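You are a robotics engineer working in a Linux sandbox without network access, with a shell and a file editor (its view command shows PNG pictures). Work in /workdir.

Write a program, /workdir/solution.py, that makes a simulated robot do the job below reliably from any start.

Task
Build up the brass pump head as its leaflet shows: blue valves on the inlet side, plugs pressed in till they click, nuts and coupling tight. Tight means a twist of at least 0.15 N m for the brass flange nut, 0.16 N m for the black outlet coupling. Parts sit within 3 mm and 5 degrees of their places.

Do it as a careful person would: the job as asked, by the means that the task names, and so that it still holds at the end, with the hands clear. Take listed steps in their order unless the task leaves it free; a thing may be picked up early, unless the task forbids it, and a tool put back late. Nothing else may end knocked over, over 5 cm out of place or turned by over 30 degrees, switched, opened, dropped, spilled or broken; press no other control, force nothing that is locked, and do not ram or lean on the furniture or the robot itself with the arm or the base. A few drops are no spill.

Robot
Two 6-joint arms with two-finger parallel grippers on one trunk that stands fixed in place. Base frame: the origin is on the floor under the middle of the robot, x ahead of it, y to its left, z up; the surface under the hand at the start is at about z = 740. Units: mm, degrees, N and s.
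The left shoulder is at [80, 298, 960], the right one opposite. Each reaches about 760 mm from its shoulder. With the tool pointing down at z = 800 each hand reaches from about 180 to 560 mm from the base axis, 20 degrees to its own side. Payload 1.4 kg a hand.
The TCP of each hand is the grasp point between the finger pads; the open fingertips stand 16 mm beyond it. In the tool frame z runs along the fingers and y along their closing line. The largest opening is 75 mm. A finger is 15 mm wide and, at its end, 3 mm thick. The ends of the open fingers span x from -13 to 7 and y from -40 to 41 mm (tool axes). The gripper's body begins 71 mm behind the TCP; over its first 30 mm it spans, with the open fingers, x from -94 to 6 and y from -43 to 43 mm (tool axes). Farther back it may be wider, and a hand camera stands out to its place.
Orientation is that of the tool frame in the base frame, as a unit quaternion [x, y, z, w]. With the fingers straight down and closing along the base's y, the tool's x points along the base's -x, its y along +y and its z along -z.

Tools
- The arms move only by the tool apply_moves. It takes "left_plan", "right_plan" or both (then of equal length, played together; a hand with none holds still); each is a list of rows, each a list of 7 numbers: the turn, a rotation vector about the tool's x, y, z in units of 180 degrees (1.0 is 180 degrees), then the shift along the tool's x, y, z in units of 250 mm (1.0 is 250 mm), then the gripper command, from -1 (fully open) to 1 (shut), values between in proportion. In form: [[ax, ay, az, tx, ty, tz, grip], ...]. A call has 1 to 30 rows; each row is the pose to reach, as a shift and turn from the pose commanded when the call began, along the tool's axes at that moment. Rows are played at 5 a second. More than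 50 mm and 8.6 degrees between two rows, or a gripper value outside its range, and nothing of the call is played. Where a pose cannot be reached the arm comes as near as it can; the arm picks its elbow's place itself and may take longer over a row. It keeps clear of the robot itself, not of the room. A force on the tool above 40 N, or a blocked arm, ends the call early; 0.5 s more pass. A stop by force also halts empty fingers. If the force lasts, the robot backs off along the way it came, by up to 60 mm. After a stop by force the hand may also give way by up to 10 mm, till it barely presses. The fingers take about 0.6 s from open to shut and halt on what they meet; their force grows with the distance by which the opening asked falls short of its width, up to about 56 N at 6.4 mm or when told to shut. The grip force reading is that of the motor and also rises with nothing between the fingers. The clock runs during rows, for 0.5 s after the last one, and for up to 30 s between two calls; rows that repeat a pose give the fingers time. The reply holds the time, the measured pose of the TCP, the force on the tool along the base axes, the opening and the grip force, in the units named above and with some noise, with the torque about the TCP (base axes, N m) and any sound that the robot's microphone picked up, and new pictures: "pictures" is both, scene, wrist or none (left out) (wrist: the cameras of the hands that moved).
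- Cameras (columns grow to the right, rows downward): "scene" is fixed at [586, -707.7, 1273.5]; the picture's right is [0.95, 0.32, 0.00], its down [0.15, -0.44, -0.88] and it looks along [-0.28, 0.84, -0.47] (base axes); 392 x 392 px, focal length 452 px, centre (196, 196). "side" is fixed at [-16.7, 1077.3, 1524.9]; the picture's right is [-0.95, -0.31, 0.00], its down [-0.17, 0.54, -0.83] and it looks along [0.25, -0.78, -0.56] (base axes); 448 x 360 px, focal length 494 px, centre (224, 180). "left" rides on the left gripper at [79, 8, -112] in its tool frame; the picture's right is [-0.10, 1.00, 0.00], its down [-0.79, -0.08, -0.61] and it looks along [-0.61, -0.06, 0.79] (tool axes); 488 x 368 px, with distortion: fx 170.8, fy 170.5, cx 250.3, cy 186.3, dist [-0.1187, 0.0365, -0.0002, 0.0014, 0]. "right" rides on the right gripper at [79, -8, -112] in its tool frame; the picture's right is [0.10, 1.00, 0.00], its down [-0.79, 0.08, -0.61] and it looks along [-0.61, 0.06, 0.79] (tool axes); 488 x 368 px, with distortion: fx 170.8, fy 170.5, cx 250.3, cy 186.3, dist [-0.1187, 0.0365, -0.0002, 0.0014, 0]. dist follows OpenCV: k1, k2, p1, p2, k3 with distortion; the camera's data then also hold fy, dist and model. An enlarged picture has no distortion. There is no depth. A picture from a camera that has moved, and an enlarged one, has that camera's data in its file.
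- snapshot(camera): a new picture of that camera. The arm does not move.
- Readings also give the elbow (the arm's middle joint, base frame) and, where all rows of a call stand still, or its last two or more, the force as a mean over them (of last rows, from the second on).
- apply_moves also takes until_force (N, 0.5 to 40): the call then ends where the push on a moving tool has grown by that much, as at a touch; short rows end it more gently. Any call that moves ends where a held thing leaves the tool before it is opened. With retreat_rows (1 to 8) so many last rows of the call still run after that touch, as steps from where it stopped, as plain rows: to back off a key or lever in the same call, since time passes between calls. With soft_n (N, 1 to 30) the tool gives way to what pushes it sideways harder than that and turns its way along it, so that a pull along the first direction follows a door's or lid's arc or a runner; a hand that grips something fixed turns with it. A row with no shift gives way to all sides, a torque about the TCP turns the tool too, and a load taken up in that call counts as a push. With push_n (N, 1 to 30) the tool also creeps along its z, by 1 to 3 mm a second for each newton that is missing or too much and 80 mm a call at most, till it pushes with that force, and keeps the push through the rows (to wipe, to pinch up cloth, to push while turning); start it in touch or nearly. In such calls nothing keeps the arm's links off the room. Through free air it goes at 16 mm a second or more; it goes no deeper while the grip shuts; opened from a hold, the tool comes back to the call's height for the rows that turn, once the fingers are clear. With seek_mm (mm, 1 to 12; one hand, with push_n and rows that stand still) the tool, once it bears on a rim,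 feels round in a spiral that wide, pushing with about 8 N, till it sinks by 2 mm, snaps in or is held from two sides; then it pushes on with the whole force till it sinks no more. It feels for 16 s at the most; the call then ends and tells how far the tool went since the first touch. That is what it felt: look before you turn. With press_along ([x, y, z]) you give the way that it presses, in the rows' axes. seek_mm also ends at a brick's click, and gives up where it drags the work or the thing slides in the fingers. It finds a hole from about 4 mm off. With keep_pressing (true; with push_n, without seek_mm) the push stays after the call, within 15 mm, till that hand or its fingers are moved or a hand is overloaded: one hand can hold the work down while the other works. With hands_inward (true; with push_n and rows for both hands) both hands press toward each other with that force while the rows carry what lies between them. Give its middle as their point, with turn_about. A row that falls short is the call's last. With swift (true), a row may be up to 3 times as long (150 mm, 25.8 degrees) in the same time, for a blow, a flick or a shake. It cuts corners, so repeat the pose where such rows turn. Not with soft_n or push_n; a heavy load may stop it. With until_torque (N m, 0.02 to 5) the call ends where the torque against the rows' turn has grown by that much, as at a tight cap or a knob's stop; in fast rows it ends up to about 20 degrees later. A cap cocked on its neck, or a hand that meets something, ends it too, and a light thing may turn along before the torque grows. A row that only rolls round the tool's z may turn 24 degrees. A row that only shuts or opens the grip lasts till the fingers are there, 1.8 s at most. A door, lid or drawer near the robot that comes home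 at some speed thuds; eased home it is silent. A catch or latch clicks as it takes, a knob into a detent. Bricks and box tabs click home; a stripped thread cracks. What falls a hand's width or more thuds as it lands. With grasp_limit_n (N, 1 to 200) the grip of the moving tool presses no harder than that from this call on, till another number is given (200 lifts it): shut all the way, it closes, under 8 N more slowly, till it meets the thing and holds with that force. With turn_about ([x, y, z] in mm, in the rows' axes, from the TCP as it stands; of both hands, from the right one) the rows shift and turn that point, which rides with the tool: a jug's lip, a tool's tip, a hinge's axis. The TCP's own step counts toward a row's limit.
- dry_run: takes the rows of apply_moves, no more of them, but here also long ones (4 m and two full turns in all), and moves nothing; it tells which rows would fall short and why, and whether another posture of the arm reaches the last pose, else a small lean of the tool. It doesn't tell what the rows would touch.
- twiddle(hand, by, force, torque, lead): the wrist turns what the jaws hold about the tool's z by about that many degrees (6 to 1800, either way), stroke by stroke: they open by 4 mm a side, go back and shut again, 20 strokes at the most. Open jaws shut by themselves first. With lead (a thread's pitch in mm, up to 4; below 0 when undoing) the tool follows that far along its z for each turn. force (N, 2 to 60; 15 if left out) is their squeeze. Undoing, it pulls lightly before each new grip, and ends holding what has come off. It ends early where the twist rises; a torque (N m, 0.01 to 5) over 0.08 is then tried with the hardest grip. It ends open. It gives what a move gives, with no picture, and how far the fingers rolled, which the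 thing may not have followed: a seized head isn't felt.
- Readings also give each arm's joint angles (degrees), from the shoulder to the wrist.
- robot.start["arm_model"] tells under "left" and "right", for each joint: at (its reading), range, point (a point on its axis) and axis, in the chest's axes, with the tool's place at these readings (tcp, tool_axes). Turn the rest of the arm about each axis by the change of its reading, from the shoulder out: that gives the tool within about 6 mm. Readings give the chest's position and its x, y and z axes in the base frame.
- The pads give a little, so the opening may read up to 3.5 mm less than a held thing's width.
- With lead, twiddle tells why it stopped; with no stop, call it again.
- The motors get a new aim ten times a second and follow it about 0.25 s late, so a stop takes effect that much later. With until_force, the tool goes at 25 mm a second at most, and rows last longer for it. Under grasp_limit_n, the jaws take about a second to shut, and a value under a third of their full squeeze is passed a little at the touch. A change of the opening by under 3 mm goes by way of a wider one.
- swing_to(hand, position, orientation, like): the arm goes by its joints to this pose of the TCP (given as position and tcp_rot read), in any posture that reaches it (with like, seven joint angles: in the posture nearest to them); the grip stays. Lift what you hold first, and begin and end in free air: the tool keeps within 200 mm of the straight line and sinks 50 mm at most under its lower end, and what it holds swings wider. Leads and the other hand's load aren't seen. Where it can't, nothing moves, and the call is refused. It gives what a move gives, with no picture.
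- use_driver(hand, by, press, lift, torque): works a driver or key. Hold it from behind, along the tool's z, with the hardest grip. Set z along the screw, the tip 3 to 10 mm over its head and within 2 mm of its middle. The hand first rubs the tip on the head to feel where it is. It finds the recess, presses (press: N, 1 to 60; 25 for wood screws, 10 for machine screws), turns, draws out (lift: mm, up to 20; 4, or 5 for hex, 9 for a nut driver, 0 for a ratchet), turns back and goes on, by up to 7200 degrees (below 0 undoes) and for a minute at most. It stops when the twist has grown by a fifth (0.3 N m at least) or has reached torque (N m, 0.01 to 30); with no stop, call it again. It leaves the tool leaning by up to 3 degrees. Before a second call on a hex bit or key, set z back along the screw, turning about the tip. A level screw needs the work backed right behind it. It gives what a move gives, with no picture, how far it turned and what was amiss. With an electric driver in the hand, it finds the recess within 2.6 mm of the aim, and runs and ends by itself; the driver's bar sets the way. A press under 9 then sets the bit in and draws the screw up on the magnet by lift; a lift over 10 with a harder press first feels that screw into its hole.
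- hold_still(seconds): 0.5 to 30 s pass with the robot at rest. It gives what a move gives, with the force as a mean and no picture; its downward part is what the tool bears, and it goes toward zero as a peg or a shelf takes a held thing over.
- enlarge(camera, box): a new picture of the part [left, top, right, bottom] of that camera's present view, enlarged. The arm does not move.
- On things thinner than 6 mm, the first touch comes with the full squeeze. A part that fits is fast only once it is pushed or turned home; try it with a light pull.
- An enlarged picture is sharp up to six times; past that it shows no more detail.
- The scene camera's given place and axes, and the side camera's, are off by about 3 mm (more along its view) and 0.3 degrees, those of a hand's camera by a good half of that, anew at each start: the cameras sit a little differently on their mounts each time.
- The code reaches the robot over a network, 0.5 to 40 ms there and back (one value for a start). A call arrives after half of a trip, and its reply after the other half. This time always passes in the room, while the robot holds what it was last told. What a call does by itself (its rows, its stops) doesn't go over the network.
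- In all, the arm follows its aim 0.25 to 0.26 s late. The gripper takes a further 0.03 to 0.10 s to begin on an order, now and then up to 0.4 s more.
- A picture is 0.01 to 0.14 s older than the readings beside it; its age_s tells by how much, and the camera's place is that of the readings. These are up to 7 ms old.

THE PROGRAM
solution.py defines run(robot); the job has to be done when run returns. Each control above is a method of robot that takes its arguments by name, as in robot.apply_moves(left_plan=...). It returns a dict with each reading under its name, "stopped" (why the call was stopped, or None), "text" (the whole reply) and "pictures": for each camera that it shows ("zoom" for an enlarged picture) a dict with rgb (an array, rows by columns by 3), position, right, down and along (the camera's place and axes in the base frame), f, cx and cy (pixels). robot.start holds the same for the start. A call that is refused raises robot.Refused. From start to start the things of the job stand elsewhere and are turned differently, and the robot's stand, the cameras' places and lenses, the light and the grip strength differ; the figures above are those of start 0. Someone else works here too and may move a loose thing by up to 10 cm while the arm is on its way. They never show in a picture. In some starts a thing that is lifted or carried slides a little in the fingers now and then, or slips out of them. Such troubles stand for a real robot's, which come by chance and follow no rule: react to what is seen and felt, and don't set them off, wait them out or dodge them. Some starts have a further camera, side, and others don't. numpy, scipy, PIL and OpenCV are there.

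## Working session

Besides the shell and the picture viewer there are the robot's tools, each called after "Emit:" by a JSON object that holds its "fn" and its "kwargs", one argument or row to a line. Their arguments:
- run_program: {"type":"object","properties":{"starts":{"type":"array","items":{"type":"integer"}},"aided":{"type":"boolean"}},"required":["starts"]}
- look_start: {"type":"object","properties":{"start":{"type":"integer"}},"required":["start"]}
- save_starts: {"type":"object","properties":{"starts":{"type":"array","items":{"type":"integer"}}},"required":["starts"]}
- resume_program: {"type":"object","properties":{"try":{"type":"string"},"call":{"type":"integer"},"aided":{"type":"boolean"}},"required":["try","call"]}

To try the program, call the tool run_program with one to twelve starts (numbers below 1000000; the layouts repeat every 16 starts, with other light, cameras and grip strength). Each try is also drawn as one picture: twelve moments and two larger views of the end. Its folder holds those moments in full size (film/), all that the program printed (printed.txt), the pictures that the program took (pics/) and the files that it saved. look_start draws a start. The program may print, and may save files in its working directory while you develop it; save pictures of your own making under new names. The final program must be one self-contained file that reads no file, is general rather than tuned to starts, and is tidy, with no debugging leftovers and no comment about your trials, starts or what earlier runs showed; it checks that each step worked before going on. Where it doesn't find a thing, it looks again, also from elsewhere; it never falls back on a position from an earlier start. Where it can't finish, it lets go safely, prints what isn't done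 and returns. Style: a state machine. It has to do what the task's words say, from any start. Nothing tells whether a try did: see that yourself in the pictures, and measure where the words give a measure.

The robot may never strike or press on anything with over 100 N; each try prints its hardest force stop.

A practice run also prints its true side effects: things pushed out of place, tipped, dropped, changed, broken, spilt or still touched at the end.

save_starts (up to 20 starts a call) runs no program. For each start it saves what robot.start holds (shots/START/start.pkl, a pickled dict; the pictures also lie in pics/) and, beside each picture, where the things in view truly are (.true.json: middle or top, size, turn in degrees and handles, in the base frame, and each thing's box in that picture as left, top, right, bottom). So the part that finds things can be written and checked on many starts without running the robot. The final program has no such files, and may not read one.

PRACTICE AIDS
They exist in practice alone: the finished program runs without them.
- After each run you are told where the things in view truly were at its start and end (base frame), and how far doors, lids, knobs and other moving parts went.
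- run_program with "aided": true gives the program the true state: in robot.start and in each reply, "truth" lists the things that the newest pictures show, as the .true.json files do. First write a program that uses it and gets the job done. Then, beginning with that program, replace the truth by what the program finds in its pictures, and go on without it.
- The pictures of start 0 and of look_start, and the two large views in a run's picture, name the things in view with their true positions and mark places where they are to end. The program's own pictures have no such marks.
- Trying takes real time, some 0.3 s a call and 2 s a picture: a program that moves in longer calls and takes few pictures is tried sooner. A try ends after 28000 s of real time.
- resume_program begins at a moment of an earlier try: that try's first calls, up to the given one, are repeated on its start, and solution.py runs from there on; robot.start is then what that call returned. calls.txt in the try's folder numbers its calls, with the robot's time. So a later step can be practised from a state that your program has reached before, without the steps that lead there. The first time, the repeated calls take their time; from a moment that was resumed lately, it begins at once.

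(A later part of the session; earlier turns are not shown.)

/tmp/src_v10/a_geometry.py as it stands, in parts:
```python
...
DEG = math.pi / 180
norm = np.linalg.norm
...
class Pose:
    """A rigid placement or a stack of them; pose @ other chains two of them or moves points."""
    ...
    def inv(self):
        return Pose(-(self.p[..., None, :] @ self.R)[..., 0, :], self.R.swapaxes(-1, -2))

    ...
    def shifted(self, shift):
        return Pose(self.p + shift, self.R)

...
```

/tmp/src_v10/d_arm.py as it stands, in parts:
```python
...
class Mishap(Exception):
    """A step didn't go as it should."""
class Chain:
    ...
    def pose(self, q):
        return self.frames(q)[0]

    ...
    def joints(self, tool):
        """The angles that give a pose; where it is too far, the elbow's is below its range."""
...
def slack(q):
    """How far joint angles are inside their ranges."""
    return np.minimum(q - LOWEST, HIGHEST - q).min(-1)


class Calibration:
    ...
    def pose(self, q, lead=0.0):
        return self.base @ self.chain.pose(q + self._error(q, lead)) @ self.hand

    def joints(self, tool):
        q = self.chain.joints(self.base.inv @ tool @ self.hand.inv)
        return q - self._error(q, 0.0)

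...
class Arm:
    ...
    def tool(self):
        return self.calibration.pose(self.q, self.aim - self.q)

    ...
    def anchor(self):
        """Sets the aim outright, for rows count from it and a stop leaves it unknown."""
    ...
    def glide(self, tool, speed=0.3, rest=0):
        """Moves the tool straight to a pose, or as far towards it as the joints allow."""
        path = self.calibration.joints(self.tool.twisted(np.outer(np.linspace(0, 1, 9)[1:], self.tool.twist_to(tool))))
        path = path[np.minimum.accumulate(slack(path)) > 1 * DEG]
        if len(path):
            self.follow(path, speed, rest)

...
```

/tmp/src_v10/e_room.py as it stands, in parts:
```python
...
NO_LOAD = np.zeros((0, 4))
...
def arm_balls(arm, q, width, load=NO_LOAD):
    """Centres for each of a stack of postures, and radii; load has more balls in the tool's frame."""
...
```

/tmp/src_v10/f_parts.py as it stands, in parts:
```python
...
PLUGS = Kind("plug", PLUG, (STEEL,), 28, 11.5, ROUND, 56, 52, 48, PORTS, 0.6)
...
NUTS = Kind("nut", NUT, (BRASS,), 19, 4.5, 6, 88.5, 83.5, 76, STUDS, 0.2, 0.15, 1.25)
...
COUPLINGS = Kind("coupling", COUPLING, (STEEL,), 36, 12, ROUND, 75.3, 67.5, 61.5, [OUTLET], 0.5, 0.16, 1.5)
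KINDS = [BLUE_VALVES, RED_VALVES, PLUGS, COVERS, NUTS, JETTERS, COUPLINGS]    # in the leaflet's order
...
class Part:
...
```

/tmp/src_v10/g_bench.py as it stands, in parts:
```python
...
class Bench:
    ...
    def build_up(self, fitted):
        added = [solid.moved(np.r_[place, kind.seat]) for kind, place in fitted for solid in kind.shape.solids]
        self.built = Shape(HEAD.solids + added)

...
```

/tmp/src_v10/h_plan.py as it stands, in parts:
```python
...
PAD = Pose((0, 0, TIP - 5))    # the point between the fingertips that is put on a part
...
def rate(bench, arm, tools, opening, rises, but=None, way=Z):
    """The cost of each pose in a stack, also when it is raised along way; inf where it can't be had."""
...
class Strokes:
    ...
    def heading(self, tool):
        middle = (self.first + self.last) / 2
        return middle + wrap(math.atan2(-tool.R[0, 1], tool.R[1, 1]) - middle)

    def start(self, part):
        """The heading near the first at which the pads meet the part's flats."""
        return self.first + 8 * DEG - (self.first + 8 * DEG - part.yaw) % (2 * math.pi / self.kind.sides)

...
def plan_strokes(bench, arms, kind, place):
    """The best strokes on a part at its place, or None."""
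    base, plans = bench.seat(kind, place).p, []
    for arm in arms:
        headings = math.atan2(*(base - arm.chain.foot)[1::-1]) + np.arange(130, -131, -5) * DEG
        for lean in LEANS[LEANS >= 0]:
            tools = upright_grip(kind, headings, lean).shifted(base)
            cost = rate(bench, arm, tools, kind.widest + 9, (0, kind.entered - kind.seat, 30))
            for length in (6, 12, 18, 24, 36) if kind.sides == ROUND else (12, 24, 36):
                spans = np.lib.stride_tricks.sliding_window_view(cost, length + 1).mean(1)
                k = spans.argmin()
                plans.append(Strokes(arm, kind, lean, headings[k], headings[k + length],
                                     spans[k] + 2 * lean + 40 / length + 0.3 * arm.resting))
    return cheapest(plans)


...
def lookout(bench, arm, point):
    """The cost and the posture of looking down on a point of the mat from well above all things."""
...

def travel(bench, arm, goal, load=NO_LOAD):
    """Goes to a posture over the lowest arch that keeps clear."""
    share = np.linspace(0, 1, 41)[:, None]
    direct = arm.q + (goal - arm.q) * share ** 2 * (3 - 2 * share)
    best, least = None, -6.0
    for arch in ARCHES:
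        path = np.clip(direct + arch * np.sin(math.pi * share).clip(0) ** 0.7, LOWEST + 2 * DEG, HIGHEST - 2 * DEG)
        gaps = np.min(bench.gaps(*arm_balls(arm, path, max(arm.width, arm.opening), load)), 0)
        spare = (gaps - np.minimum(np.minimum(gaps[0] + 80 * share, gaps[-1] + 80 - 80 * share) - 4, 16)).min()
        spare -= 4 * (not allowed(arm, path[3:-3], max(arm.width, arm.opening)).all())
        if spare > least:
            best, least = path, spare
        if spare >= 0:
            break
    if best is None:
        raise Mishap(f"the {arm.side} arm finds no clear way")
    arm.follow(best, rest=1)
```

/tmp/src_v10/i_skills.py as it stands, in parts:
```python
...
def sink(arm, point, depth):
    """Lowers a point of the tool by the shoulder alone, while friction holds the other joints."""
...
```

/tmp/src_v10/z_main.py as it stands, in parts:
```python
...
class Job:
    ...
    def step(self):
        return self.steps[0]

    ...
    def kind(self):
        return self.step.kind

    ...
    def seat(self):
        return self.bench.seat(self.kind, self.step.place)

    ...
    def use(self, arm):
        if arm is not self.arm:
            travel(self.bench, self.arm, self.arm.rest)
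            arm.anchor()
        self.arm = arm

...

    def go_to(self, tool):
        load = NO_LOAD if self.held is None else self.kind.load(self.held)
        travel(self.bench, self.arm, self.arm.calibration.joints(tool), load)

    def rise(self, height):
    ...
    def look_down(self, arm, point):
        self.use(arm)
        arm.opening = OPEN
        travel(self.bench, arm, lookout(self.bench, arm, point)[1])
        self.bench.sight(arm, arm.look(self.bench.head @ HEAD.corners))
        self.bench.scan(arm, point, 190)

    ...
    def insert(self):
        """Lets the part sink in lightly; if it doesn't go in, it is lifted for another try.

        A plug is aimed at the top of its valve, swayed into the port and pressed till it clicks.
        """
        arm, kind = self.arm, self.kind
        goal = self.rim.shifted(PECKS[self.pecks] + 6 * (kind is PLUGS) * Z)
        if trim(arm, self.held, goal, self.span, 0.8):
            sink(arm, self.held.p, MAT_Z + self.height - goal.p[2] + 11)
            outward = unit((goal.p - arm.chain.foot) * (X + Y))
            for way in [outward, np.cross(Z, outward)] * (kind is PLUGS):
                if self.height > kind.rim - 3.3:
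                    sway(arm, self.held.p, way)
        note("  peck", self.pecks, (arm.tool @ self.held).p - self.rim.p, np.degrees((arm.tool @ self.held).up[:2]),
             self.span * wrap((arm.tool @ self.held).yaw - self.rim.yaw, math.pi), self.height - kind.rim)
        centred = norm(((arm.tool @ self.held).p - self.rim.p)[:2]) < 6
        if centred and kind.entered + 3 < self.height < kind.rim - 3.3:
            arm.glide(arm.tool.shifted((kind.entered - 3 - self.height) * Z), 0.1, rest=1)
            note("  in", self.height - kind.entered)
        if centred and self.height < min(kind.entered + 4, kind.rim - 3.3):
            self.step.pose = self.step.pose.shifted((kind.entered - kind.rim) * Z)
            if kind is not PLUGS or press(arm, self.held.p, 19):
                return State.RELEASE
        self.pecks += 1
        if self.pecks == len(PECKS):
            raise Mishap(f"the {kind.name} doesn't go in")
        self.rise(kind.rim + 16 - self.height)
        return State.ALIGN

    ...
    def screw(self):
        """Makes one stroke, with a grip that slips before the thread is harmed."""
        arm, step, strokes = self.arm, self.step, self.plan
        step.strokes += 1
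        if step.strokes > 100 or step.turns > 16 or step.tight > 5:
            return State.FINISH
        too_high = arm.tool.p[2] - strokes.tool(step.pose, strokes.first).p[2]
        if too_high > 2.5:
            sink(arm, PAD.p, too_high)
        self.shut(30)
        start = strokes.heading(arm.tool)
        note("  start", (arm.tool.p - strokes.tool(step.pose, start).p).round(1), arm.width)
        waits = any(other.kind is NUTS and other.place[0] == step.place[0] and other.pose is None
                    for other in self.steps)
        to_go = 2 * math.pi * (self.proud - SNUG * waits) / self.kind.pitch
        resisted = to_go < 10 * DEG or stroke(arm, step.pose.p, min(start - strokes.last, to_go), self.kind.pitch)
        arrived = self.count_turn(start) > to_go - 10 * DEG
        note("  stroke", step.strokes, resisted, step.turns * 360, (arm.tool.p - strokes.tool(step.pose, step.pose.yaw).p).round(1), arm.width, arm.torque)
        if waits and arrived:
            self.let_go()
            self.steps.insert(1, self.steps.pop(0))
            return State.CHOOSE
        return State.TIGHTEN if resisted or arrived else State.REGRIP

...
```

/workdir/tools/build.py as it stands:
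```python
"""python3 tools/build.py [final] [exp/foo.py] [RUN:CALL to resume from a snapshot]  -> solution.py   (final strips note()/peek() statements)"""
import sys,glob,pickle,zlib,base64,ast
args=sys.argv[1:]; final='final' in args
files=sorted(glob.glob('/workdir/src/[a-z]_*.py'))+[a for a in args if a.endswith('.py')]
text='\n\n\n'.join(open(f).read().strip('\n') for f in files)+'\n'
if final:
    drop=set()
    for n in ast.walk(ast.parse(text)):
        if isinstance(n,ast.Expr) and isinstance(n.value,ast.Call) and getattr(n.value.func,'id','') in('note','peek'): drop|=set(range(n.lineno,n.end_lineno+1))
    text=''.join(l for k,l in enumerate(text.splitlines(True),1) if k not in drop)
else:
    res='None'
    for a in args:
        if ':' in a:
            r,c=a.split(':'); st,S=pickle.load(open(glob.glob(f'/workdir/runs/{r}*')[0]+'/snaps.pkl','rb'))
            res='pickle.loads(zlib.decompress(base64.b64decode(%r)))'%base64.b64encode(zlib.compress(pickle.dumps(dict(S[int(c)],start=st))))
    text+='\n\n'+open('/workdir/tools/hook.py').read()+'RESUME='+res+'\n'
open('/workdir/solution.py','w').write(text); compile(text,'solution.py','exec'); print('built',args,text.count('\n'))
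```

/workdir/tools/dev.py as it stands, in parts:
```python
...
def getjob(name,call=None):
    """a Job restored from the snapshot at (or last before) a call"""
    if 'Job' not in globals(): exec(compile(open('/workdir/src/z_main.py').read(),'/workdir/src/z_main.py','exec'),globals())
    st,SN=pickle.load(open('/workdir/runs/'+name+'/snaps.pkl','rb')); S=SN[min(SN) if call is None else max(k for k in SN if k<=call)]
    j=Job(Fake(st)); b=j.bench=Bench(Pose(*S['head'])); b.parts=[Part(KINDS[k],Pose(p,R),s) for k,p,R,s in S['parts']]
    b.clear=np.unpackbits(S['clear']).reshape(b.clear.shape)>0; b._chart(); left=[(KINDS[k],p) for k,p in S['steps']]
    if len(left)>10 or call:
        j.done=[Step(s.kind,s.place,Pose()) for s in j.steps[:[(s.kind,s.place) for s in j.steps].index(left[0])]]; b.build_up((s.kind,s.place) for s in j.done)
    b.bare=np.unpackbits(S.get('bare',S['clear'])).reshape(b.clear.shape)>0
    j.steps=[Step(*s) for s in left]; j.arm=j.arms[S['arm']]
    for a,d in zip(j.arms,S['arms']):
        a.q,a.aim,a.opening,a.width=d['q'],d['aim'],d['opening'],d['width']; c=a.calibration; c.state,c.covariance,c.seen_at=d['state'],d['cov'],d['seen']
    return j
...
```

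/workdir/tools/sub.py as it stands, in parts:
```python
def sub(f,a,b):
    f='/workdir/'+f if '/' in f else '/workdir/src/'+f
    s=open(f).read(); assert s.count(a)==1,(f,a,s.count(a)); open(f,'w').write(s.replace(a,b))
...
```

```bash
cd /workdir && for r in 025_start110 025_start112 025_start126 022_start84 025_start99; do echo == $r; n=$(grep -n "peck 0" runs/$r/notes.txt | tail -1 | cut -d: -f1); sed -n "$((n-5)),$((n+26))p" runs/$r/notes.txt | grep -v "stroke\|start \[" | cut -c1-130; done
```

```text
== 025_start110
[1058 1790s]   trim [-1.18 -0.19 -0.] [0.03 1.5 0.52 -0.3 0.09 -0.59]
[1059 1792s]   trim [1.79 0.6 -0.] [0.15 0.54 0.35 0.78 0.81 -0.16]
[1060 1794s]   trim [1.33 -0.33 -0.] [0.17 0.55 0.29 1.01 0.66 -0.16]
[1061 1795s]   trim [-1.41 1.03 -0.] [-0.02 0.53 0.32 0.84 0.6 -0.16]
[1062 1797s]   trim [0.47 -0.18 -0.] [0.07 0.55 0.27 0.95 0.77 -0.16]
[1063 1799s]   peck 0 [0.22 -0.88 -2.29] [0.44 -0.08] -0.00 -2.29
[1066 1802s]   held 0.59 [0. 0.2 -0.3 -0. -0. -0.]
[1066 1802s]     slid 0.59 [0.2 0.5 -0.9 -0.2 0. -0.] 0.59
[1066 1802s]   trim [-1.14 0.44 -0.] [0.26 1.24 0.83 -0.36 0.86 0.61]
[1067 1804s]   trim [0.93 0.35 -0.] [0.17 0.62 0.29 -0.13 0.75 0.28]
[1068 1806s]   trim [-0.42 0.35 -0.] [0.07 0.54 -0.1 0.18 0.31 0.17]
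[1069 1807s]   peck 1 [-1.29 -0.49 -2.48] [0.57 0.39] -0.00 -2.48
[1072 1810s]   held 0.59 [0.1 0. -0.2 -0.1 0.1 -0.]
[1072 1810s]     slid 0.59 [0.2 0.2 -0.4 -0.1 0.1 0.] 0.59
[1072 1810s]   trim [-2.15 -0.05 -0.] [0.11 -0.17 0.85 -0.36 -0.68 0.59]
[1073 1813s]   trim [1.07 -0.22 -0.] [0.14 -0.13 0.24 -0.12 -0.79 0.34]
[1074 1814s]   trim [-0.59 -0.39 -0.] [0.1 -0.13 0.24 -0.26 -0.9 0.32]
[1075 1816s]   peck 2 [1.73 1.31 -9.42] [0.38 0.47] -0.00 -9.42
[1078 1819s]   seated 0.65 235 [0.72 -0.05 5.32]
[1078 1819s] ENGAGE
[1081 1824s]   seated 0.57 252 [-0.16 0.23 5.12]
[1097 1861s]    >> apply_moves stopped in row 4 (right hand): the torque grew by the amount asked; the commanded pose is now the m
[1098 1862s] TIGHTEN
[1100 1864s]   TW 173.78 3.00 34.20 0.10 26.09
[1101 1865s]   TW 172.53 3.50 34.20 0.10 26.09
== 025_start112
[1030 1758s]   trim [0.08 0.9 0.] [0.04 -0.61 0.36 -0.21 0.91 0.31]
[1031 1760s]   trim [2.12 0.02 0.] [0.04 -0.51 0.25 -0.09 0.62 0.31]
[1032 1762s]   trim [-2.07 -0.57 0.] [0.03 -0.52 0.28 -0.49 0.72 0.31]
[1033 1764s]   trim [1.47 -0.05 0.] [0.08 -0.52 0.25 -0.24 0.66 0.31]
[1034 1765s]   trim [-1.81 -0.36 0.] [0.03 -0.51 0.27 -0.57 0.65 0.31]
[1035 1767s]   peck 0 [-1.89 -0.24 -1.47] [0.73 0.38] 0.00 -1.47
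[1038 1770s]   held 0.61 [0.1 -0. -0.1 -0. -0.1 -0.]
[1038 1770s]     slid 0.61 [0.3 -0.1 -0.5 0. -0. -0.] 0.61
[1038 1770s]   sight 0.68 566 [0.25 1.37 0.51]
[1038 1770s]   trim [-0.59 -0.03 0.] [0.11 -1.44 0.96 -0.74 0.01 0.03]
[1039 1772s]   peck 1 [-1.46 1.58 -1.02] [0.76 0.35] 0.00 -1.02
[1042 1775s]   held 0.61 [0.2 0. -0.1 -0.1 -0.2 -0.]
[1042 1775s]     slid 0.61 [0.3 -0. -0.3 -0. -0.2 -0.] 0.61
[1042 1775s]   trim [-3. -0.54 0.] [-0.21 -1.43 1.12 -0.82 0.62 -0.76]
[1043 1777s]   trim [0.14 -0.43 0.] [-0.12 -0.53 0.18 -0.69 0.61 -0.38]
[1044 1779s]   peck 2 [1.56 0.02 -7.73] [0.28 0.43] 0.00 -7.73
[1047 1782s]   seated 0.68 236 [0.49 -0.11 5.75]
[1047 1782s] ENGAGE
[1050 1788s]   seated 0.67 237 [-0.27 0.33 4.27]
[1085 1872s]   seated 0.66 235 [0.11 0.15 1.44]
== 025_start126
[1036 1714s]   trim [1.29 -0.32 -0.] [-0.19 0.59 0.18 0.66 -0.83 -0.28]
[1037 1716s]   trim [-1. 0.07 -0.] [-0.13 0.55 0.16 0.53 -0.6 -0.29]
[1038 1718s]   trim [1.22 -0.07 -0.] [-0.11 0.54 0.14 0.74 -0.74 -0.28]
[1039 1719s]   trim [0.27 0.9 -0.] [-0.22 0.54 0.16 0.86 -0.94 -0.28]
[1040 1721s]   trim [-2.05 -1.32 -0.] [-0.13 0.52 0.15 0.4 -0.85 -0.29]
[1041 1723s]   peck 0 [-2.07 -2.33 -1.54] [0.42 0.64] -0.00 -1.54
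[1044 1726s]   held 0.63 [0.1 0.2 -0.2 0.1 0. 0.]
[1044 1726s]     slid 0.63 [0.2 0.4 -0.7 -0. 0.1 -0.] 0.63
[1044 1726s]   trim [-1.52 -0.37 -0.] [0.04 1.4 0.85 -0.56 -0.58 -0.03]
[1045 1728s]   trim [-1.13 0.22 -0.] [-0.06 0.66 0.21 -0.6 -0.65 -0.09]
[1046 1730s]   trim [0.04 -0.69 -0.] [-0.03 0.52 0.21 -0.66 -0.74 -0.09]
[1047 1731s]   peck 1 [-0.84 0.58 -1.89] [0.29 0.61] -0.00 -1.89
[1050 1734s]   held 0.66 [0. 0. -0.2 -0.1 0.1 -0.]
[1050 1734s]     slid 0.65 [0.1 0.3 -0.7 -0.1 0.2 -0.] 0.65
[1050 1734s]   trim [-2.58 -0.54 -0.] [-0.25 -0.22 1.12 -0.72 -0.63 -0.58]
[1051 1737s]   trim [1.06 0.49 -0.] [-0.23 -0.13 0.22 -0.4 -0.84 -0.34]
[1052 1738s]   trim [-0.68 -1.55 -0.] [-0.06 -0.13 0.17 -0.61 -0.27 -0.22]
[1053 1740s]   trim [-1.3 0.47 -0.] [-0.18 -0.11 0.18 -0.79 -0.81 -0.23]
[1054 1742s]   trim [1.66 1.52 -0.] [-0.08 -0.13 0.23 -0.41 -0.52 -0.22]
[1055 1744s]   trim [1.15 -0.38 -0.] [-0.06 -0.1 0.18 -0.22 -0.7 -0.22]
[1056 1745s]   peck 2 [0.77 1.85 -10.75] [0.92 0.29] -0.00 -10.75
[1059 1748s]   seated 0.70 235 [0.63 0.16 4.97]
[1059 1748s] ENGAGE
[1062 1754s]   seated 0.63 247 [-0.11 0.22 4.55]
[1072 1774s]    >> apply_moves stopped in row 4 (right hand): the torque grew by the amount asked; the commanded pose is now the m
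[1073 1775s] TIGHTEN
[1075 1776s]   TW 177.21 3.00 34.00 0.08 27.90
== 022_start84
[1041 1754s]   trim [-1.16 0.91 0.] [0.09 0.49 0.35 0.24 0.6 0.29]
[1042 1756s]   trim [1.58 0.41 0.] [0.17 0.5 0.32 0.53 0.72 0.29]
[1043 1758s]   trim [1.7 1.14 0.] [0.05 0.5 0.25 0.99 0.47 0.29]
[1044 1760s]   trim [-0.95 -1.13 0.] [0.1 0.51 0.25 0.69 0.3 0.29]
[1045 1761s]   trim [-0.18 0.09 0.] [0.04 0.5 0.23 0.69 0.31 0.29]
[1046 1763s]   peck 0 [-0.46 -1.35 -1.36] [0.73 0.26] 0.00 -1.36
[1049 1766s]   held 0.64 [0.2 0. -0.3 0.2 -0.2 -0.]
[1049 1766s]     slid 0.64 [0.5 0.1 -0.7 0.2 -0.2 -0.] 0.64
[1049 1766s]   trim [0.22 -1.16 0.] [0.31 -1.71 1.14 -0.67 0.59 0.64]
[1050 1768s]   trim [0.4 0.75 0.] [0.08 -0.57 0.17 -0.4 0.38 0.29]
[1051 1770s]   trim [0.8 0.92 0.] [0.09 -0.53 0.15 -0.18 0.51 0.29]
[1052 1772s]   trim [-0.16 0.04 0.] [0.1 -0.54 0.17 -0.22 0.28 0.29]
[1053 1773s]   peck 1 [-0.54 0.18 -1.68] [0.64 0.08] 0.00 -1.68
[1056 1776s]   held 0.64 [0.1 0.1 -0.1 -0. -0.1 -0.]
[1056 1776s]     slid 0.64 [0.3 0.1 -0.3 -0. -0.1 -0.] 0.64
[1056 1776s]   trim [-1.96 -1.61 0.] [0.26 -1.56 0.67 -0.39 0.57 0.69]
[1057 1778s]   trim [-2.56 -0.9 0.] [0.1 -0.57 0.39 -0.94 0.34 0.3]
[1058 1780s]   trim [3.63 2.32 0.] [0.1 -0.51 0.3 -0.11 0.59 0.31]
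[1059 1782s]   trim [-1.7 -1.48 0.] [0.15 -0.52 0.25 -0.48 0.31 0.3]
[1060 1784s]   trim [-1.96 -1.51 0.] [0.12 -0.55 0.33 -1.02 0.28 0.3]
[1061 1785s]   trim [2.35 0.79 0.] [0.14 -0.5 0.26 -0.49 0.27 0.3]
[1062 1787s]   peck 2 [2.96 1.22 -0.94] [-0.36 -0.02] 0.00 -0.94
[1065 1790s]   held 0.63 [0. -0. -0.1 -0.1 -0. -0.]
[1065 1790s]     slid 0.64 [0.2 -0. -0.3 -0.1 0.1 0.] 0.64
[1065 1790s]   trim [0.03 -2.39 0.] [0. -1.46 0.63 -0.23 -0.63 -0.03]
[1066 1792s]   trim [0.68 0.14 0.] [0.03 -0.57 0.32 0.61 -0.61 0.]
[1067 1794s]   peck 3 [0.98 1.33 -10.21] [0.66 0.2] 0.00 -10.21
[1070 1797s]   seated 0.70 239 [0.42 0.22 5.36]
[1070 1797s] ENGAGE
[1073 1803s]   seated 0.68 238 [-0.21 0.16 5.14]
== 025_start99
[1034 1721s]    >> apply_moves stops so far: 1, the hardest at 40 N
[1034 1721s]   trim [-1.44 -0.45 0.] [0.08 0.47 0.27 -0.58 0.75 0.31]
[1035 1722s]    >> apply_moves stops so far: 1, the hardest at 40 N
[1035 1722s]   trim [-0.32 0.12 0.] [0.04 0.44 0.29 -0.64 0.3 0.3]
[1036 1724s]    >> apply_moves stops so far: 1, the hardest at 40 N
[1036 1724s]   peck 0 [-0.62 0.29 -1.41] [0.79 0.49] 0.00 -1.41
[1037 1725s]    >> apply_moves stops so far: 1, the hardest at 40 N
[1038 1727s]    >> apply_moves stops so far: 1, the hardest at 40 N
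[1039 1727s]   held 0.60 [0.2 -0. -0.4 0.1 -0. -0.]
[1039 1727s]     slid 0.60 [0.7 -0.1 -1.1 0.1 0.1 0.] 0.60
[1039 1727s]   trim [-0.98 -0.02 0.] [-0.1 -1.25 0.95 -0.66 -0.45 0.]
[1040 1729s]    >> apply_moves stops so far: 1, the hardest at 40 N
[1040 1729s]   trim [-0.01 1.09 0.] [-0.17 -0.57 0.39 -0.65 -0.3 -0.]
[1041 1731s]    >> apply_moves stops so far: 1, the hardest at 40 N
[1041 1731s]   trim [1.3 -0.41 0.] [-0.11 -0.5 0.32 -0.18 -0.55 -0.]
[1042 1733s]    >> apply_moves stops so far: 1, the hardest at 40 N
[1042 1733s]   trim [-0.38 -0.54 0.] [-0.09 -0.5 0.32 -0.72 -0.59 -0.]
[1043 1734s]    >> apply_moves stops so far: 1, the hardest at 40 N
[1043 1734s]   peck 1 [-0.03 0.27 -8.17] [1.18 0.24] 0.00 -8.17
[1044 1736s]    >> apply_moves stops so far: 1, the hardest at 40 N
[1045 1737s]    >> apply_moves stops so far: 1, the hardest at 40 N
[1046 1737s]   seated 0.64 250 [0.47 -0.2 5.16]
[1046 1737s] ENGAGE
[1047 1739s]    >> apply_moves stops so far: 1, the hardest at 40 N
[1048 1743s]    >> apply_moves stops so far: 1, the hardest at 40 N
[1049 1743s]   seated 0.60 250 [-0.02 0.42 4.3]
[1050 1746s]    >> apply_moves stops so far: 1, the hardest at 40 N
[1051 1746s]    >> apply_moves stops so far: 1, the hardest at 40 N
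[1052 1747s]    >> apply_moves stops so far: 1, the hardest at 40 N
[1053 1751s]    >> apply_moves stops so far: 1, the hardest at 40 N
```

```bash
cd /workdir && cat > /tmp/e.py <<'E'
from sub import *
sub('src/h_plan.py','''def travel(bench, arm, goal, load=NO_LOAD):
    """Goes to a posture over the lowest arch that keeps clear."""''','''def travel(bench, arm, goal, load, others):
    """Goes to a posture over the lowest arch that keeps clear of all on the bench and of these other parts."""''')
sub('src/h_plan.py','''        gaps = np.min(bench.gaps(*arm_balls(arm, path, max(arm.width, arm.opening), load)), 0)
''','''        centres, radii = arm_balls(arm, path, max(arm.width, arm.opening), load)
        gaps = np.min([*bench.gaps(centres, radii),
                       *(part.kind.shape.gaps(part.pose.inv @ centres, radii) for part in others)], 0)
''')
sub('src/h_plan.py','''            cost = rate(bench, arm, tools, kind.widest + 9, (0, kind.entered - kind.seat, 30))''',
'''            cost = rate(bench, arm, tools, kind.widest + 9, (0, thread, thread + 31))''')
sub('src/h_plan.py','''    base, plans = bench.seat(kind, place).p, []
    for arm in arms:
        headings''','''    base, thread, plans = bench.seat(kind, place).p, kind.entered - kind.seat, []
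    for arm in arms:
        headings''')
sub('src/z_main.py','''            travel(self.bench, self.arm, self.arm.rest)
            arm.anchor()''','''            self.take_posture(self.arm.rest)
            arm.anchor()''')
sub('src/z_main.py','''    def go_to(self, tool):
        load = NO_LOAD if self.held is None else self.kind.load(self.held)
        travel(self.bench, self.arm, self.arm.calibration.joints(tool), load)
''','''    def take_posture(self, goal):
        """Travels with the part that is held, or clear of the one that was left on its place."""
        load = NO_LOAD if self.held is None else self.kind.load(self.held)
        left = [Part(step.kind, step.pose) for step in self.steps[:1] if step.pose is not None and self.held is None]
        travel(self.bench, self.arm, goal, load, left)

    def go_to(self, tool):
        self.take_posture(self.arm.calibration.joints(tool))
''')
sub('src/z_main.py','''        travel(self.bench, arm, lookout(self.bench, arm, point)[1])''','''        self.take_posture(lookout(self.bench, arm, point)[1])''')
sub('src/z_main.py','''            travel(self.bench, self.arm, self.arm.rest)
        return None''','''            self.take_posture(self.arm.rest)
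        return None''')
sub('src/z_main.py','''        too_high = arm.tool.p[2] - strokes.tool(step.pose, strokes.first).p[2]
        if too_high > 2.5:
            sink(arm, PAD.p, too_high)
''','''        off = arm.tool.p - strokes.tool(step.pose, strokes.heading(arm.tool)).p
        if norm(off[:2]) > 10:
            raise Mishap(f"the fingers aren't round the {self.kind.name}")
        if off[2] > 2.5:
            sink(arm, PAD.p, off[2])
''')
sub('src/z_main.py','''* (kind is PLUGS):
                if self.height''','''* (kind in (PLUGS, COUPLINGS)):
                if self.height''')
sub('src/z_main.py','''        A plug is aimed at the top of its valve, swayed into the port and pressed till it clicks.''',
'''        A close fit is found by swaying. A plug is aimed at the top of its valve, and pressed till it clicks.''')
sub('src/d_arm.py','''        path = path[np.minimum.accumulate(slack(path)) > 1 * DEG]''','''        path = path[np.minimum.accumulate(slack(path)) > min(1 * DEG, slack(self.q) - 0.5 * DEG)]''')
E
./py /tmp/e.py; grep -n "travel(" src/*.py exp/x13.py; cat src/e_room.py; grep -n "def gaps" -A14 src/b_shapes.py
```

```text
src/h_plan.py:281:def travel(bench, arm, goal, load, others):
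src/z_main.py:121:        travel(self.bench, self.arm, goal, load, left)
# ----------------------------------------------------------------------------------------------
# The robot's own body: its stand as a shape, and an arm as a cloud of balls (x, y, z, radius)
# ----------------------------------------------------------------------------------------------

STAND_FRONT = 163.0
STAND = Shape([box(BLACK, -65, STAND_FRONT, -436, 436, 804, 857), Round(BLACK, 857, 1500, 45)]
              + [Round(BLACK, 857, 1020, 65, at=(60, y)) for y in (-300, 300)])


def ball_row(a, b, count, radius):
    return np.c_[np.linspace(a, b, count), np.full(count, radius)]


FINGER_BALLS = np.concatenate([
    ball_row((7 - r, r, z), (back + r, r, z), count, r)
    for z, back, r, count in ((14.5, -8, 1.5, 4), (10.5, -12, 1.8, 5), (6, -17, 2.3, 5), (1, -22, 2.7, 5),
                              (-5, -28, 3.2, 6), (-12, -35, 4, 6), (-21, -45, 5.2, 6), (-32, -58, 7, 6),
                              (-45, -74, 9.5, 6), (-62, -96, 11, 6))])
HAND_BALLS = np.concatenate(
    [ball_row((-8, y, -85), (-80, y, -85), 4, 15) for y in (-29, 0, 29)]
    + [ball_row((-44, 0, -115), (-44, 0, -180), 3, 34), ball_row((0, 0, -122), (66, 0, -126), 5, 10),
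       ball_row((88, -6, -126), (88, 6, -126), 2, 15)])
NO_LOAD = np.zeros((0, 4))


def hand_balls(width):
    return np.concatenate([(FINGER_BALLS + [0, width / 2, 0, 0]) * [1, side, 1, 1] for side in (-1, 1)] + [HAND_BALLS])


def arm_balls(arm, q, width, load=NO_LOAD):
    """Centres for each of a stack of postures, and radii; load has more balls in the tool's frame."""
    hand = np.r_[hand_balls(width), load]
    _, axes, points = arm.chain.frames(q)
    links = np.concatenate([np.linspace(points[:, ELBOW], points[:, PITCH], 6, axis=1),
                            (points[:, SIDE] - 52 * axes[:, SIDE])[:, None]], 1)
    return np.concatenate([arm.calibration.pose(q) @ hand[:, :3], links], 1), np.r_[hand[:, 3], [42] * 7]


def allowed(arm, q, width):
    """Which postures the robot lets its hand take so near the stand; it goes by its readings."""
    hand = hand_balls(width)
    return STAND.gaps(arm.chain.pose(q) @ hand[:, :3], hand[:, 3] * np.where(hand[:, 3] < 12, 1.55, 1)).min(1) > 3.5
121:    def gaps(self, centres, radii):
122-        """How far each ball of a stack of clouds is from the shape, up to FAR."""
123-        clouds = len(centres)
124-        centres, radii = centres.reshape(-1, 3), np.tile(radii, clouds)
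125-        gaps = np.full(len(centres), FAR)
126-        near = np.flatnonzero(box_distance(centres, self.corners) < radii + FAR)
127-        for solid in self.solids if len(near) else ():
128-            k = near[box_distance(centres[near], solid.corners) < radii[near] + gaps[near]]
129-            beyond = centres[k] @ solid.normals.T - solid.offsets
130-            aside, over = beyond[:, :-2].max(1), beyond[:, -2:].max(1)
131-            distance = np.where((aside > 0) & (over > 0), np.hypot(aside, over), np.maximum(aside, over))
132-            gaps[k] = np.minimum(gaps[k], distance - radii[k])
133-        return gaps.reshape(clouds, -1)
134-
135-
```

```bash
cd /workdir && cat > /tmp/t1.py <<'E'
from dev import *
import dev
runs={}
for d in sorted(glob.glob('runs/02[25]_*')):
    r=os.path.basename(d); runs[int(r.split('start')[1])%16]=r
runs[8]='025_start136'
def one(L):
    r=runs[L]; j=getjob(r,99999); b=j.bench; out=[]
    allsteps=[(k,p) for k in KINDS for p in k.places]
    for i,(k,p) in enumerate(allsteps):
        if not k.twist: continue
        b.build_up(allsteps[:i]+([allsteps[i+1]] if k is NUTS and i%2==0 else []))
        b.parts=[]
        P=plan_strokes(b,j.arms,k,p)
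        if not P: out.append(f'{k.name} NONE'); continue
        a=P.arm; pose=Pose(b.seat(k,p).p+(k.entered-k.seat)*Z)
        goal=a.calibration.joints(P.tool(pose,P.start(pose)).shifted(30*Z))
        a.q=a.rest.copy(); a.width=a.opening=k.widest+16; got=[]
        a.follow=lambda path,**kw: got.append(path)
        try:
            travel(b,a,goal,NO_LOAD,[Part(k,pose)]); c,rad=arm_balls(a,got[0],a.width)
            g=k.shape.gaps(pose.inv@c,rad).min()
        except Mishap: g=-99
        out.append(f'{k.name[:3]} {a.side[0]} lean {P.lean/DEG:.0f} span {(P.first-P.last)/DEG:.0f} cost {P.cost:.1f} slack {slack(goal)/DEG:.1f} gap {g:.0f}')
    return f'{L} {r}: '+' | '.join(out)
from multiprocessing import Pool
print('\n'.join(Pool(8).map(one,sorted(runs))))
E
nproc; time ./py /tmp/t1.py
```

```text
2multiprocessing.pool.RemoteTraceback: 
"""
Traceback (most recent call last):
  File "/tmp/t1.py", line 8, in one
    r=runs[L]; j=getjob(r,99999); b=j.bench; out=[]
                 ~~~~~~^^^^^^^^^
  File "/workdir/tools/dev.py", line 49, in getjob
    j.done=[Step(s.kind,s.place,Pose()) for s in j.steps[:[(s.kind,s.place) for s in j.steps].index(left[0])]]; b.build_up((s.kind,s.place) for s in j.done)
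                                                                                                    ~~~~^^^
IndexError: list index out of range
"""

The above exception was the direct cause of the following exception:

Traceback (most recent call last):
  File "/tmp/t1.py", line 27, in <module>
    print('\n'.join(Pool(8).map(one,sorted(runs))))
                    ~~~~~~~~~~~^^^^^^^^^^^^^^^^^^
IndexError: list index out of range

real	0m1.563s
user	0m2.051s
sys	0m0.333s
```

```bash
cd /workdir && sed -i 's/getjob(r,99999)/getjob(r,950)/; s/Pool(8)/Pool(2)/' /tmp/t1.py && time ./py /tmp/t1.py
```

```text
0 025_start112: nut r lean 10 span 180 cost 4.1 slack 22.8 gap 25 | nut l lean 0 span 180 cost 3.6 slack 27.6 gap 24 | nut r lean 10 span 180 cost 4.4 slack 14.8 gap 25 | nut l lean 10 span 180 cost 4.1 slack 21.8 gap 25 | cou r lean 0 span 180 cost 3.6 slack 23.1 gap 17
1 022_start81: nut r lean 20 span 120 cost 4.9 slack 30.1 gap 25 | nut l lean 20 span 180 cost 4.6 slack 10.0 gap 25 | nut r lean 40 span 120 cost 5.8 slack 51.7 gap 25 | nut l lean 30 span 120 cost 5.5 slack 45.7 gap 24 | cou r lean 20 span 120 cost 5.0 slack 23.9 gap 18
2 022_start82: nut r lean 0 span 180 cost 3.6 slack 30.1 gap 24 | nut l lean 0 span 180 cost 4.0 slack 26.5 gap 24 | nut r lean 10 span 180 cost 4.1 slack 24.0 gap 25 | nut l lean 10 span 180 cost 4.2 slack 19.3 gap 25 | cou r lean 0 span 180 cost 3.5 slack 31.5 gap 18
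3 025_start99: nut r lean 0 span 180 cost 3.6 slack 27.1 gap 24 | nut l lean 10 span 180 cost 4.1 slack 32.0 gap 24 | nut r lean 0 span 180 cost 4.0 slack 20.2 gap 24 | nut l lean 10 span 180 cost 4.4 slack 25.0 gap 24 | cou r lean 0 span 180 cost 3.5 slack 31.9 gap 17
4 022_start84: nut r lean 0 span 180 cost 4.1 slack 24.0 gap 24 | nut l lean 0 span 180 cost 3.6 slack 28.6 gap 24 | nut r lean 10 span 180 cost 4.3 slack 18.4 gap 25 | nut l lean 10 span 180 cost 4.1 slack 22.8 gap 25 | cou r lean 0 span 180 cost 3.6 slack 27.6 gap 17
5 022_start85: nut r lean 0 span 180 cost 3.9 slack 30.3 gap 24 | nut l lean 0 span 180 cost 3.7 slack 26.9 gap 24 | nut r lean 10 span 180 cost 4.1 slack 24.5 gap 25 | nut l lean 10 span 180 cost 4.2 slack 27.7 gap 24 | cou r lean 0 span 180 cost 3.5 slack 31.6 gap 17
6 022_start86: nut r lean 10 span 180 cost 4.1 slack 21.0 gap 25 | nut l lean 10 span 180 cost 3.8 slack 23.4 gap 25 | nut r lean 20 span 180 cost 4.6 slack 7.5 gap 25 | nut l lean 20 span 180 cost 4.6 slack 13.0 gap 25 | cou r lean 0 span 180 cost 3.8 slack 20.4 gap 18
7 025_start103: nut r lean 20 span 120 cost 4.9 slack 29.1 gap 25 | nut l lean 30 span 120 cost 5.8 slack 38.1 gap 24 | nut r lean 40 span 120 cost 5.8 slack 44.0 gap 25 | nut l lean 40 span 60 cost 7.4 slack 36.3 gap 24 | cou r lean 20 span 120 cost 5.2 slack 17.4 gap 18
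8 025_start136: nut l lean 40 span 60 cost 7.1 slack 35.1 gap 24 | nut l lean 10 span 180 cost 4.2 slack 19.6 gap 25 | nut l lean 40 span 60 cost 7.8 slack 27.5 gap 24 | nut l lean 10 span 180 cost 4.5 slack 15.5 gap 25 | cou l lean 50 span 60 cost 8.1 slack 25.3 gap 16
9 022_start89: nut r lean 0 span 180 cost 4.1 slack 22.9 gap 24 | nut l lean 0 span 180 cost 3.6 slack 31.5 gap 24 | nut r lean 10 span 180 cost 4.3 slack 16.8 gap 25 | nut l lean 0 span 180 cost 4.1 slack 25.7 gap 24 | cou r lean 0 span 180 cost 3.6 slack 24.8 gap 18
10 022_start90: nut r lean 20 span 120 cost 5.2 slack 30.8 gap 25 | nut l lean 10 span 180 cost 3.9 slack 19.9 gap 25 | nut r lean 40 span 120 cost 5.8 slack 52.9 gap 25 | nut l lean 20 span 120 cost 5.2 slack 36.4 gap 24 | cou r lean 20 span 120 cost 5.0 slack 16.5 gap 18
11 022_start91: nut r lean 10 span 180 cost 4.0 slack 27.3 gap 25 | nut l lean 20 span 180 cost 4.6 slack 10.6 gap 25 | nut r lean 20 span 120 cost 5.3 slack 32.6 gap 25 | nut l lean 30 span 120 cost 5.5 slack 47.6 gap 24 | cou r lean 10 span 180 cost 4.0 slack 20.7 gap 17
12 022_start92: nut l lean 10 span 180 cost 3.8 slack 30.6 gap 24 | nut l lean 0 span 180 cost 3.9 slack 32.9 gap 24 | nut l lean 10 span 180 cost 4.5 slack 23.4 gap 24 | nut l lean 0 span 180 cost 4.0 slack 27.6 gap 24 | cou r lean 0 span 180 cost 3.7 slack 23.7 gap 17
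13 025_start125: nut r lean 0 span 180 cost 3.6 slack 31.7 gap 24 | nut r lean 0 span 180 cost 4.0 slack 26.0 gap 24 | nut r lean 0 span 180 cost 3.9 slack 26.0 gap 24 | nut r lean 10 span 180 cost 4.2 slack 20.9 gap 25 | cou r lean 0 span 180 cost 3.4 slack 34.5 gap 18
14 025_start126: nut r lean 0 span 180 cost 4.0 slack 27.7 gap 24 | nut l lean 0 span 180 cost 3.6 slack 31.5 gap 24 | nut r lean 10 span 180 cost 4.2 slack 22.6 gap 25 | nut l lean 0 span 180 cost 4.0 slack 25.9 gap 24 | cou r lean 0 span 180 cost 3.5 slack 29.8 gap 17
15 025_start95: nut r lean 0 span 180 cost 3.6 slack 28.5 gap 24 | nut r lean 0 span 180 cost 4.1 slack 22.1 gap 24 | nut r lean 0 span 180 cost 4.0 slack 22.4 gap 24 | nut r lean 10 span 180 cost 4.3 slack 16.2 gap 25 | cou r lean 0 span 180 cost 3.5 slack 31.2 gap 18
real	0m17.163s
user	0m31.141s
sys	0m0.203s
```

```bash
cd /workdir && grep -H "left the tool" runs/0{19,2*,3*}_*/printed.txt | sed 's/; the commanded.*//; s/runs\///; s/printed.txt//; s/the .* arm was stopped: //' | cut -c1-120; ls -d runs/0{19,22,25,28,31}_* | wc -l
```

```text
019_start64/:SCREW: stopped in row 6 (right hand): the held thing left the tool
019_start65/:SCREW: stopped in row 4 (right hand): the held thing left the tool
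019_start65/:SCREW: stopped in row 11 (left hand): the held thing left the tool
019_start65/:SCREW: stopped in row 11 (left hand): the held thing left the tool
019_start65/:SCREW: stopped in row 10 (left hand): the held thing left the tool
019_start72/:SCREW: stopped in row 9 (left hand): the held thing left the tool
019_start72/:SCREW: stopped in row 10 (left hand): the held thing left the tool
019_start74/:SCREW: stopped in row 11 (left hand): the held thing left the tool
019_start74/:SCREW: stopped in row 10 (left hand): the held thing left the tool
019_start74/:SCREW: stopped in row 11 (left hand): the held thing left the tool
019_start74/:SCREW: stopped in row 11 (left hand): the held thing left the tool
019_start74/:SCREW: stopped in row 1 (left hand): the held thing left the tool
019_start74/:SCREW: stopped in row 13 (left hand): the held thing left the tool
019_start74/:SCREW: stopped in row 11 (left hand): the held thing left the tool
019_start76/:TIGHTEN: stopped in row 3 (left hand): the held thing left the tool
019_start76/:SCREW: stopped in row 11 (left hand): the held thing left the tool
019_start78/:SCREW: stopped in row 11 (right hand): the held thing left the tool
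019_start78/:SCREW: stopped in row 12 (left hand): the held thing left the tool
019_start79/:SCREW: stopped in row 10 (right hand): the held thing left the tool
019_start79/:SCREW: stopped in row 10 (right hand): the held thing left the tool
020_start88/:TIGHTEN: stopped in row 1 (left hand): the held thing left the tool
020_start94/:SCREW: stopped in row 8 (left hand): the held thing left the tool
020_start94/:SCREW: stopped in row 8 (left hand): the held thing left the tool
020_start94/:SCREW: stopped in row 11 (left hand): the held thing left the tool
022_start104/:CARRY: stopped in row 1 (left hand): the held thing left the tool
022_start89/:SCREW: stopped in row 7 (left hand): the held thing left the tool
025_start112/:SET_DOWN: stopped in row 1 (left hand): the held thing left the tool
025_start120/:SCREW: stopped in row 1 (left hand): the held thing left the tool
025_start120/:SET_DOWN: stopped in row 1 (right hand): the held thing left the tool
025_start120/:SCREW: stopped in row 1 (left hand): the held thing left the tool
028_start138/:GRASP: stopped in row 6 (left hand): the held thing left the tool
028_start138/:TIGHTEN: stopped in row 2 (left hand): the held thing left the tool
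028_start140/:CARRY: stopped in row 1 (left hand): the held thing left the tool
028_start140/:CARRY: stopped in row 8 (right hand): the held thing left the tool
028_start141/:CARRY: stopped in row 1 (right hand): the held thing left the tool
028_start152/:CARRY: stopped in row 1 (left hand): the held thing left the tool
029_start168/:CARRY: stopped in row 2 (left hand): the held thing left the tool
031_start149/:CARRY: stopped in row 1 (right hand): the held thing left the tool
031_start154/:CARRY: stopped in row 13 (left hand): the held thing left the tool
60
```

```bash
cd /workdir && python3 tools/build.py final && python3 /tmp/tidy.py; python3 tools/build.py
```

```text
built ['final'] 2149
unused ['_', 'run']
edges {'eye'}
long []
[]
built [] 2265
```

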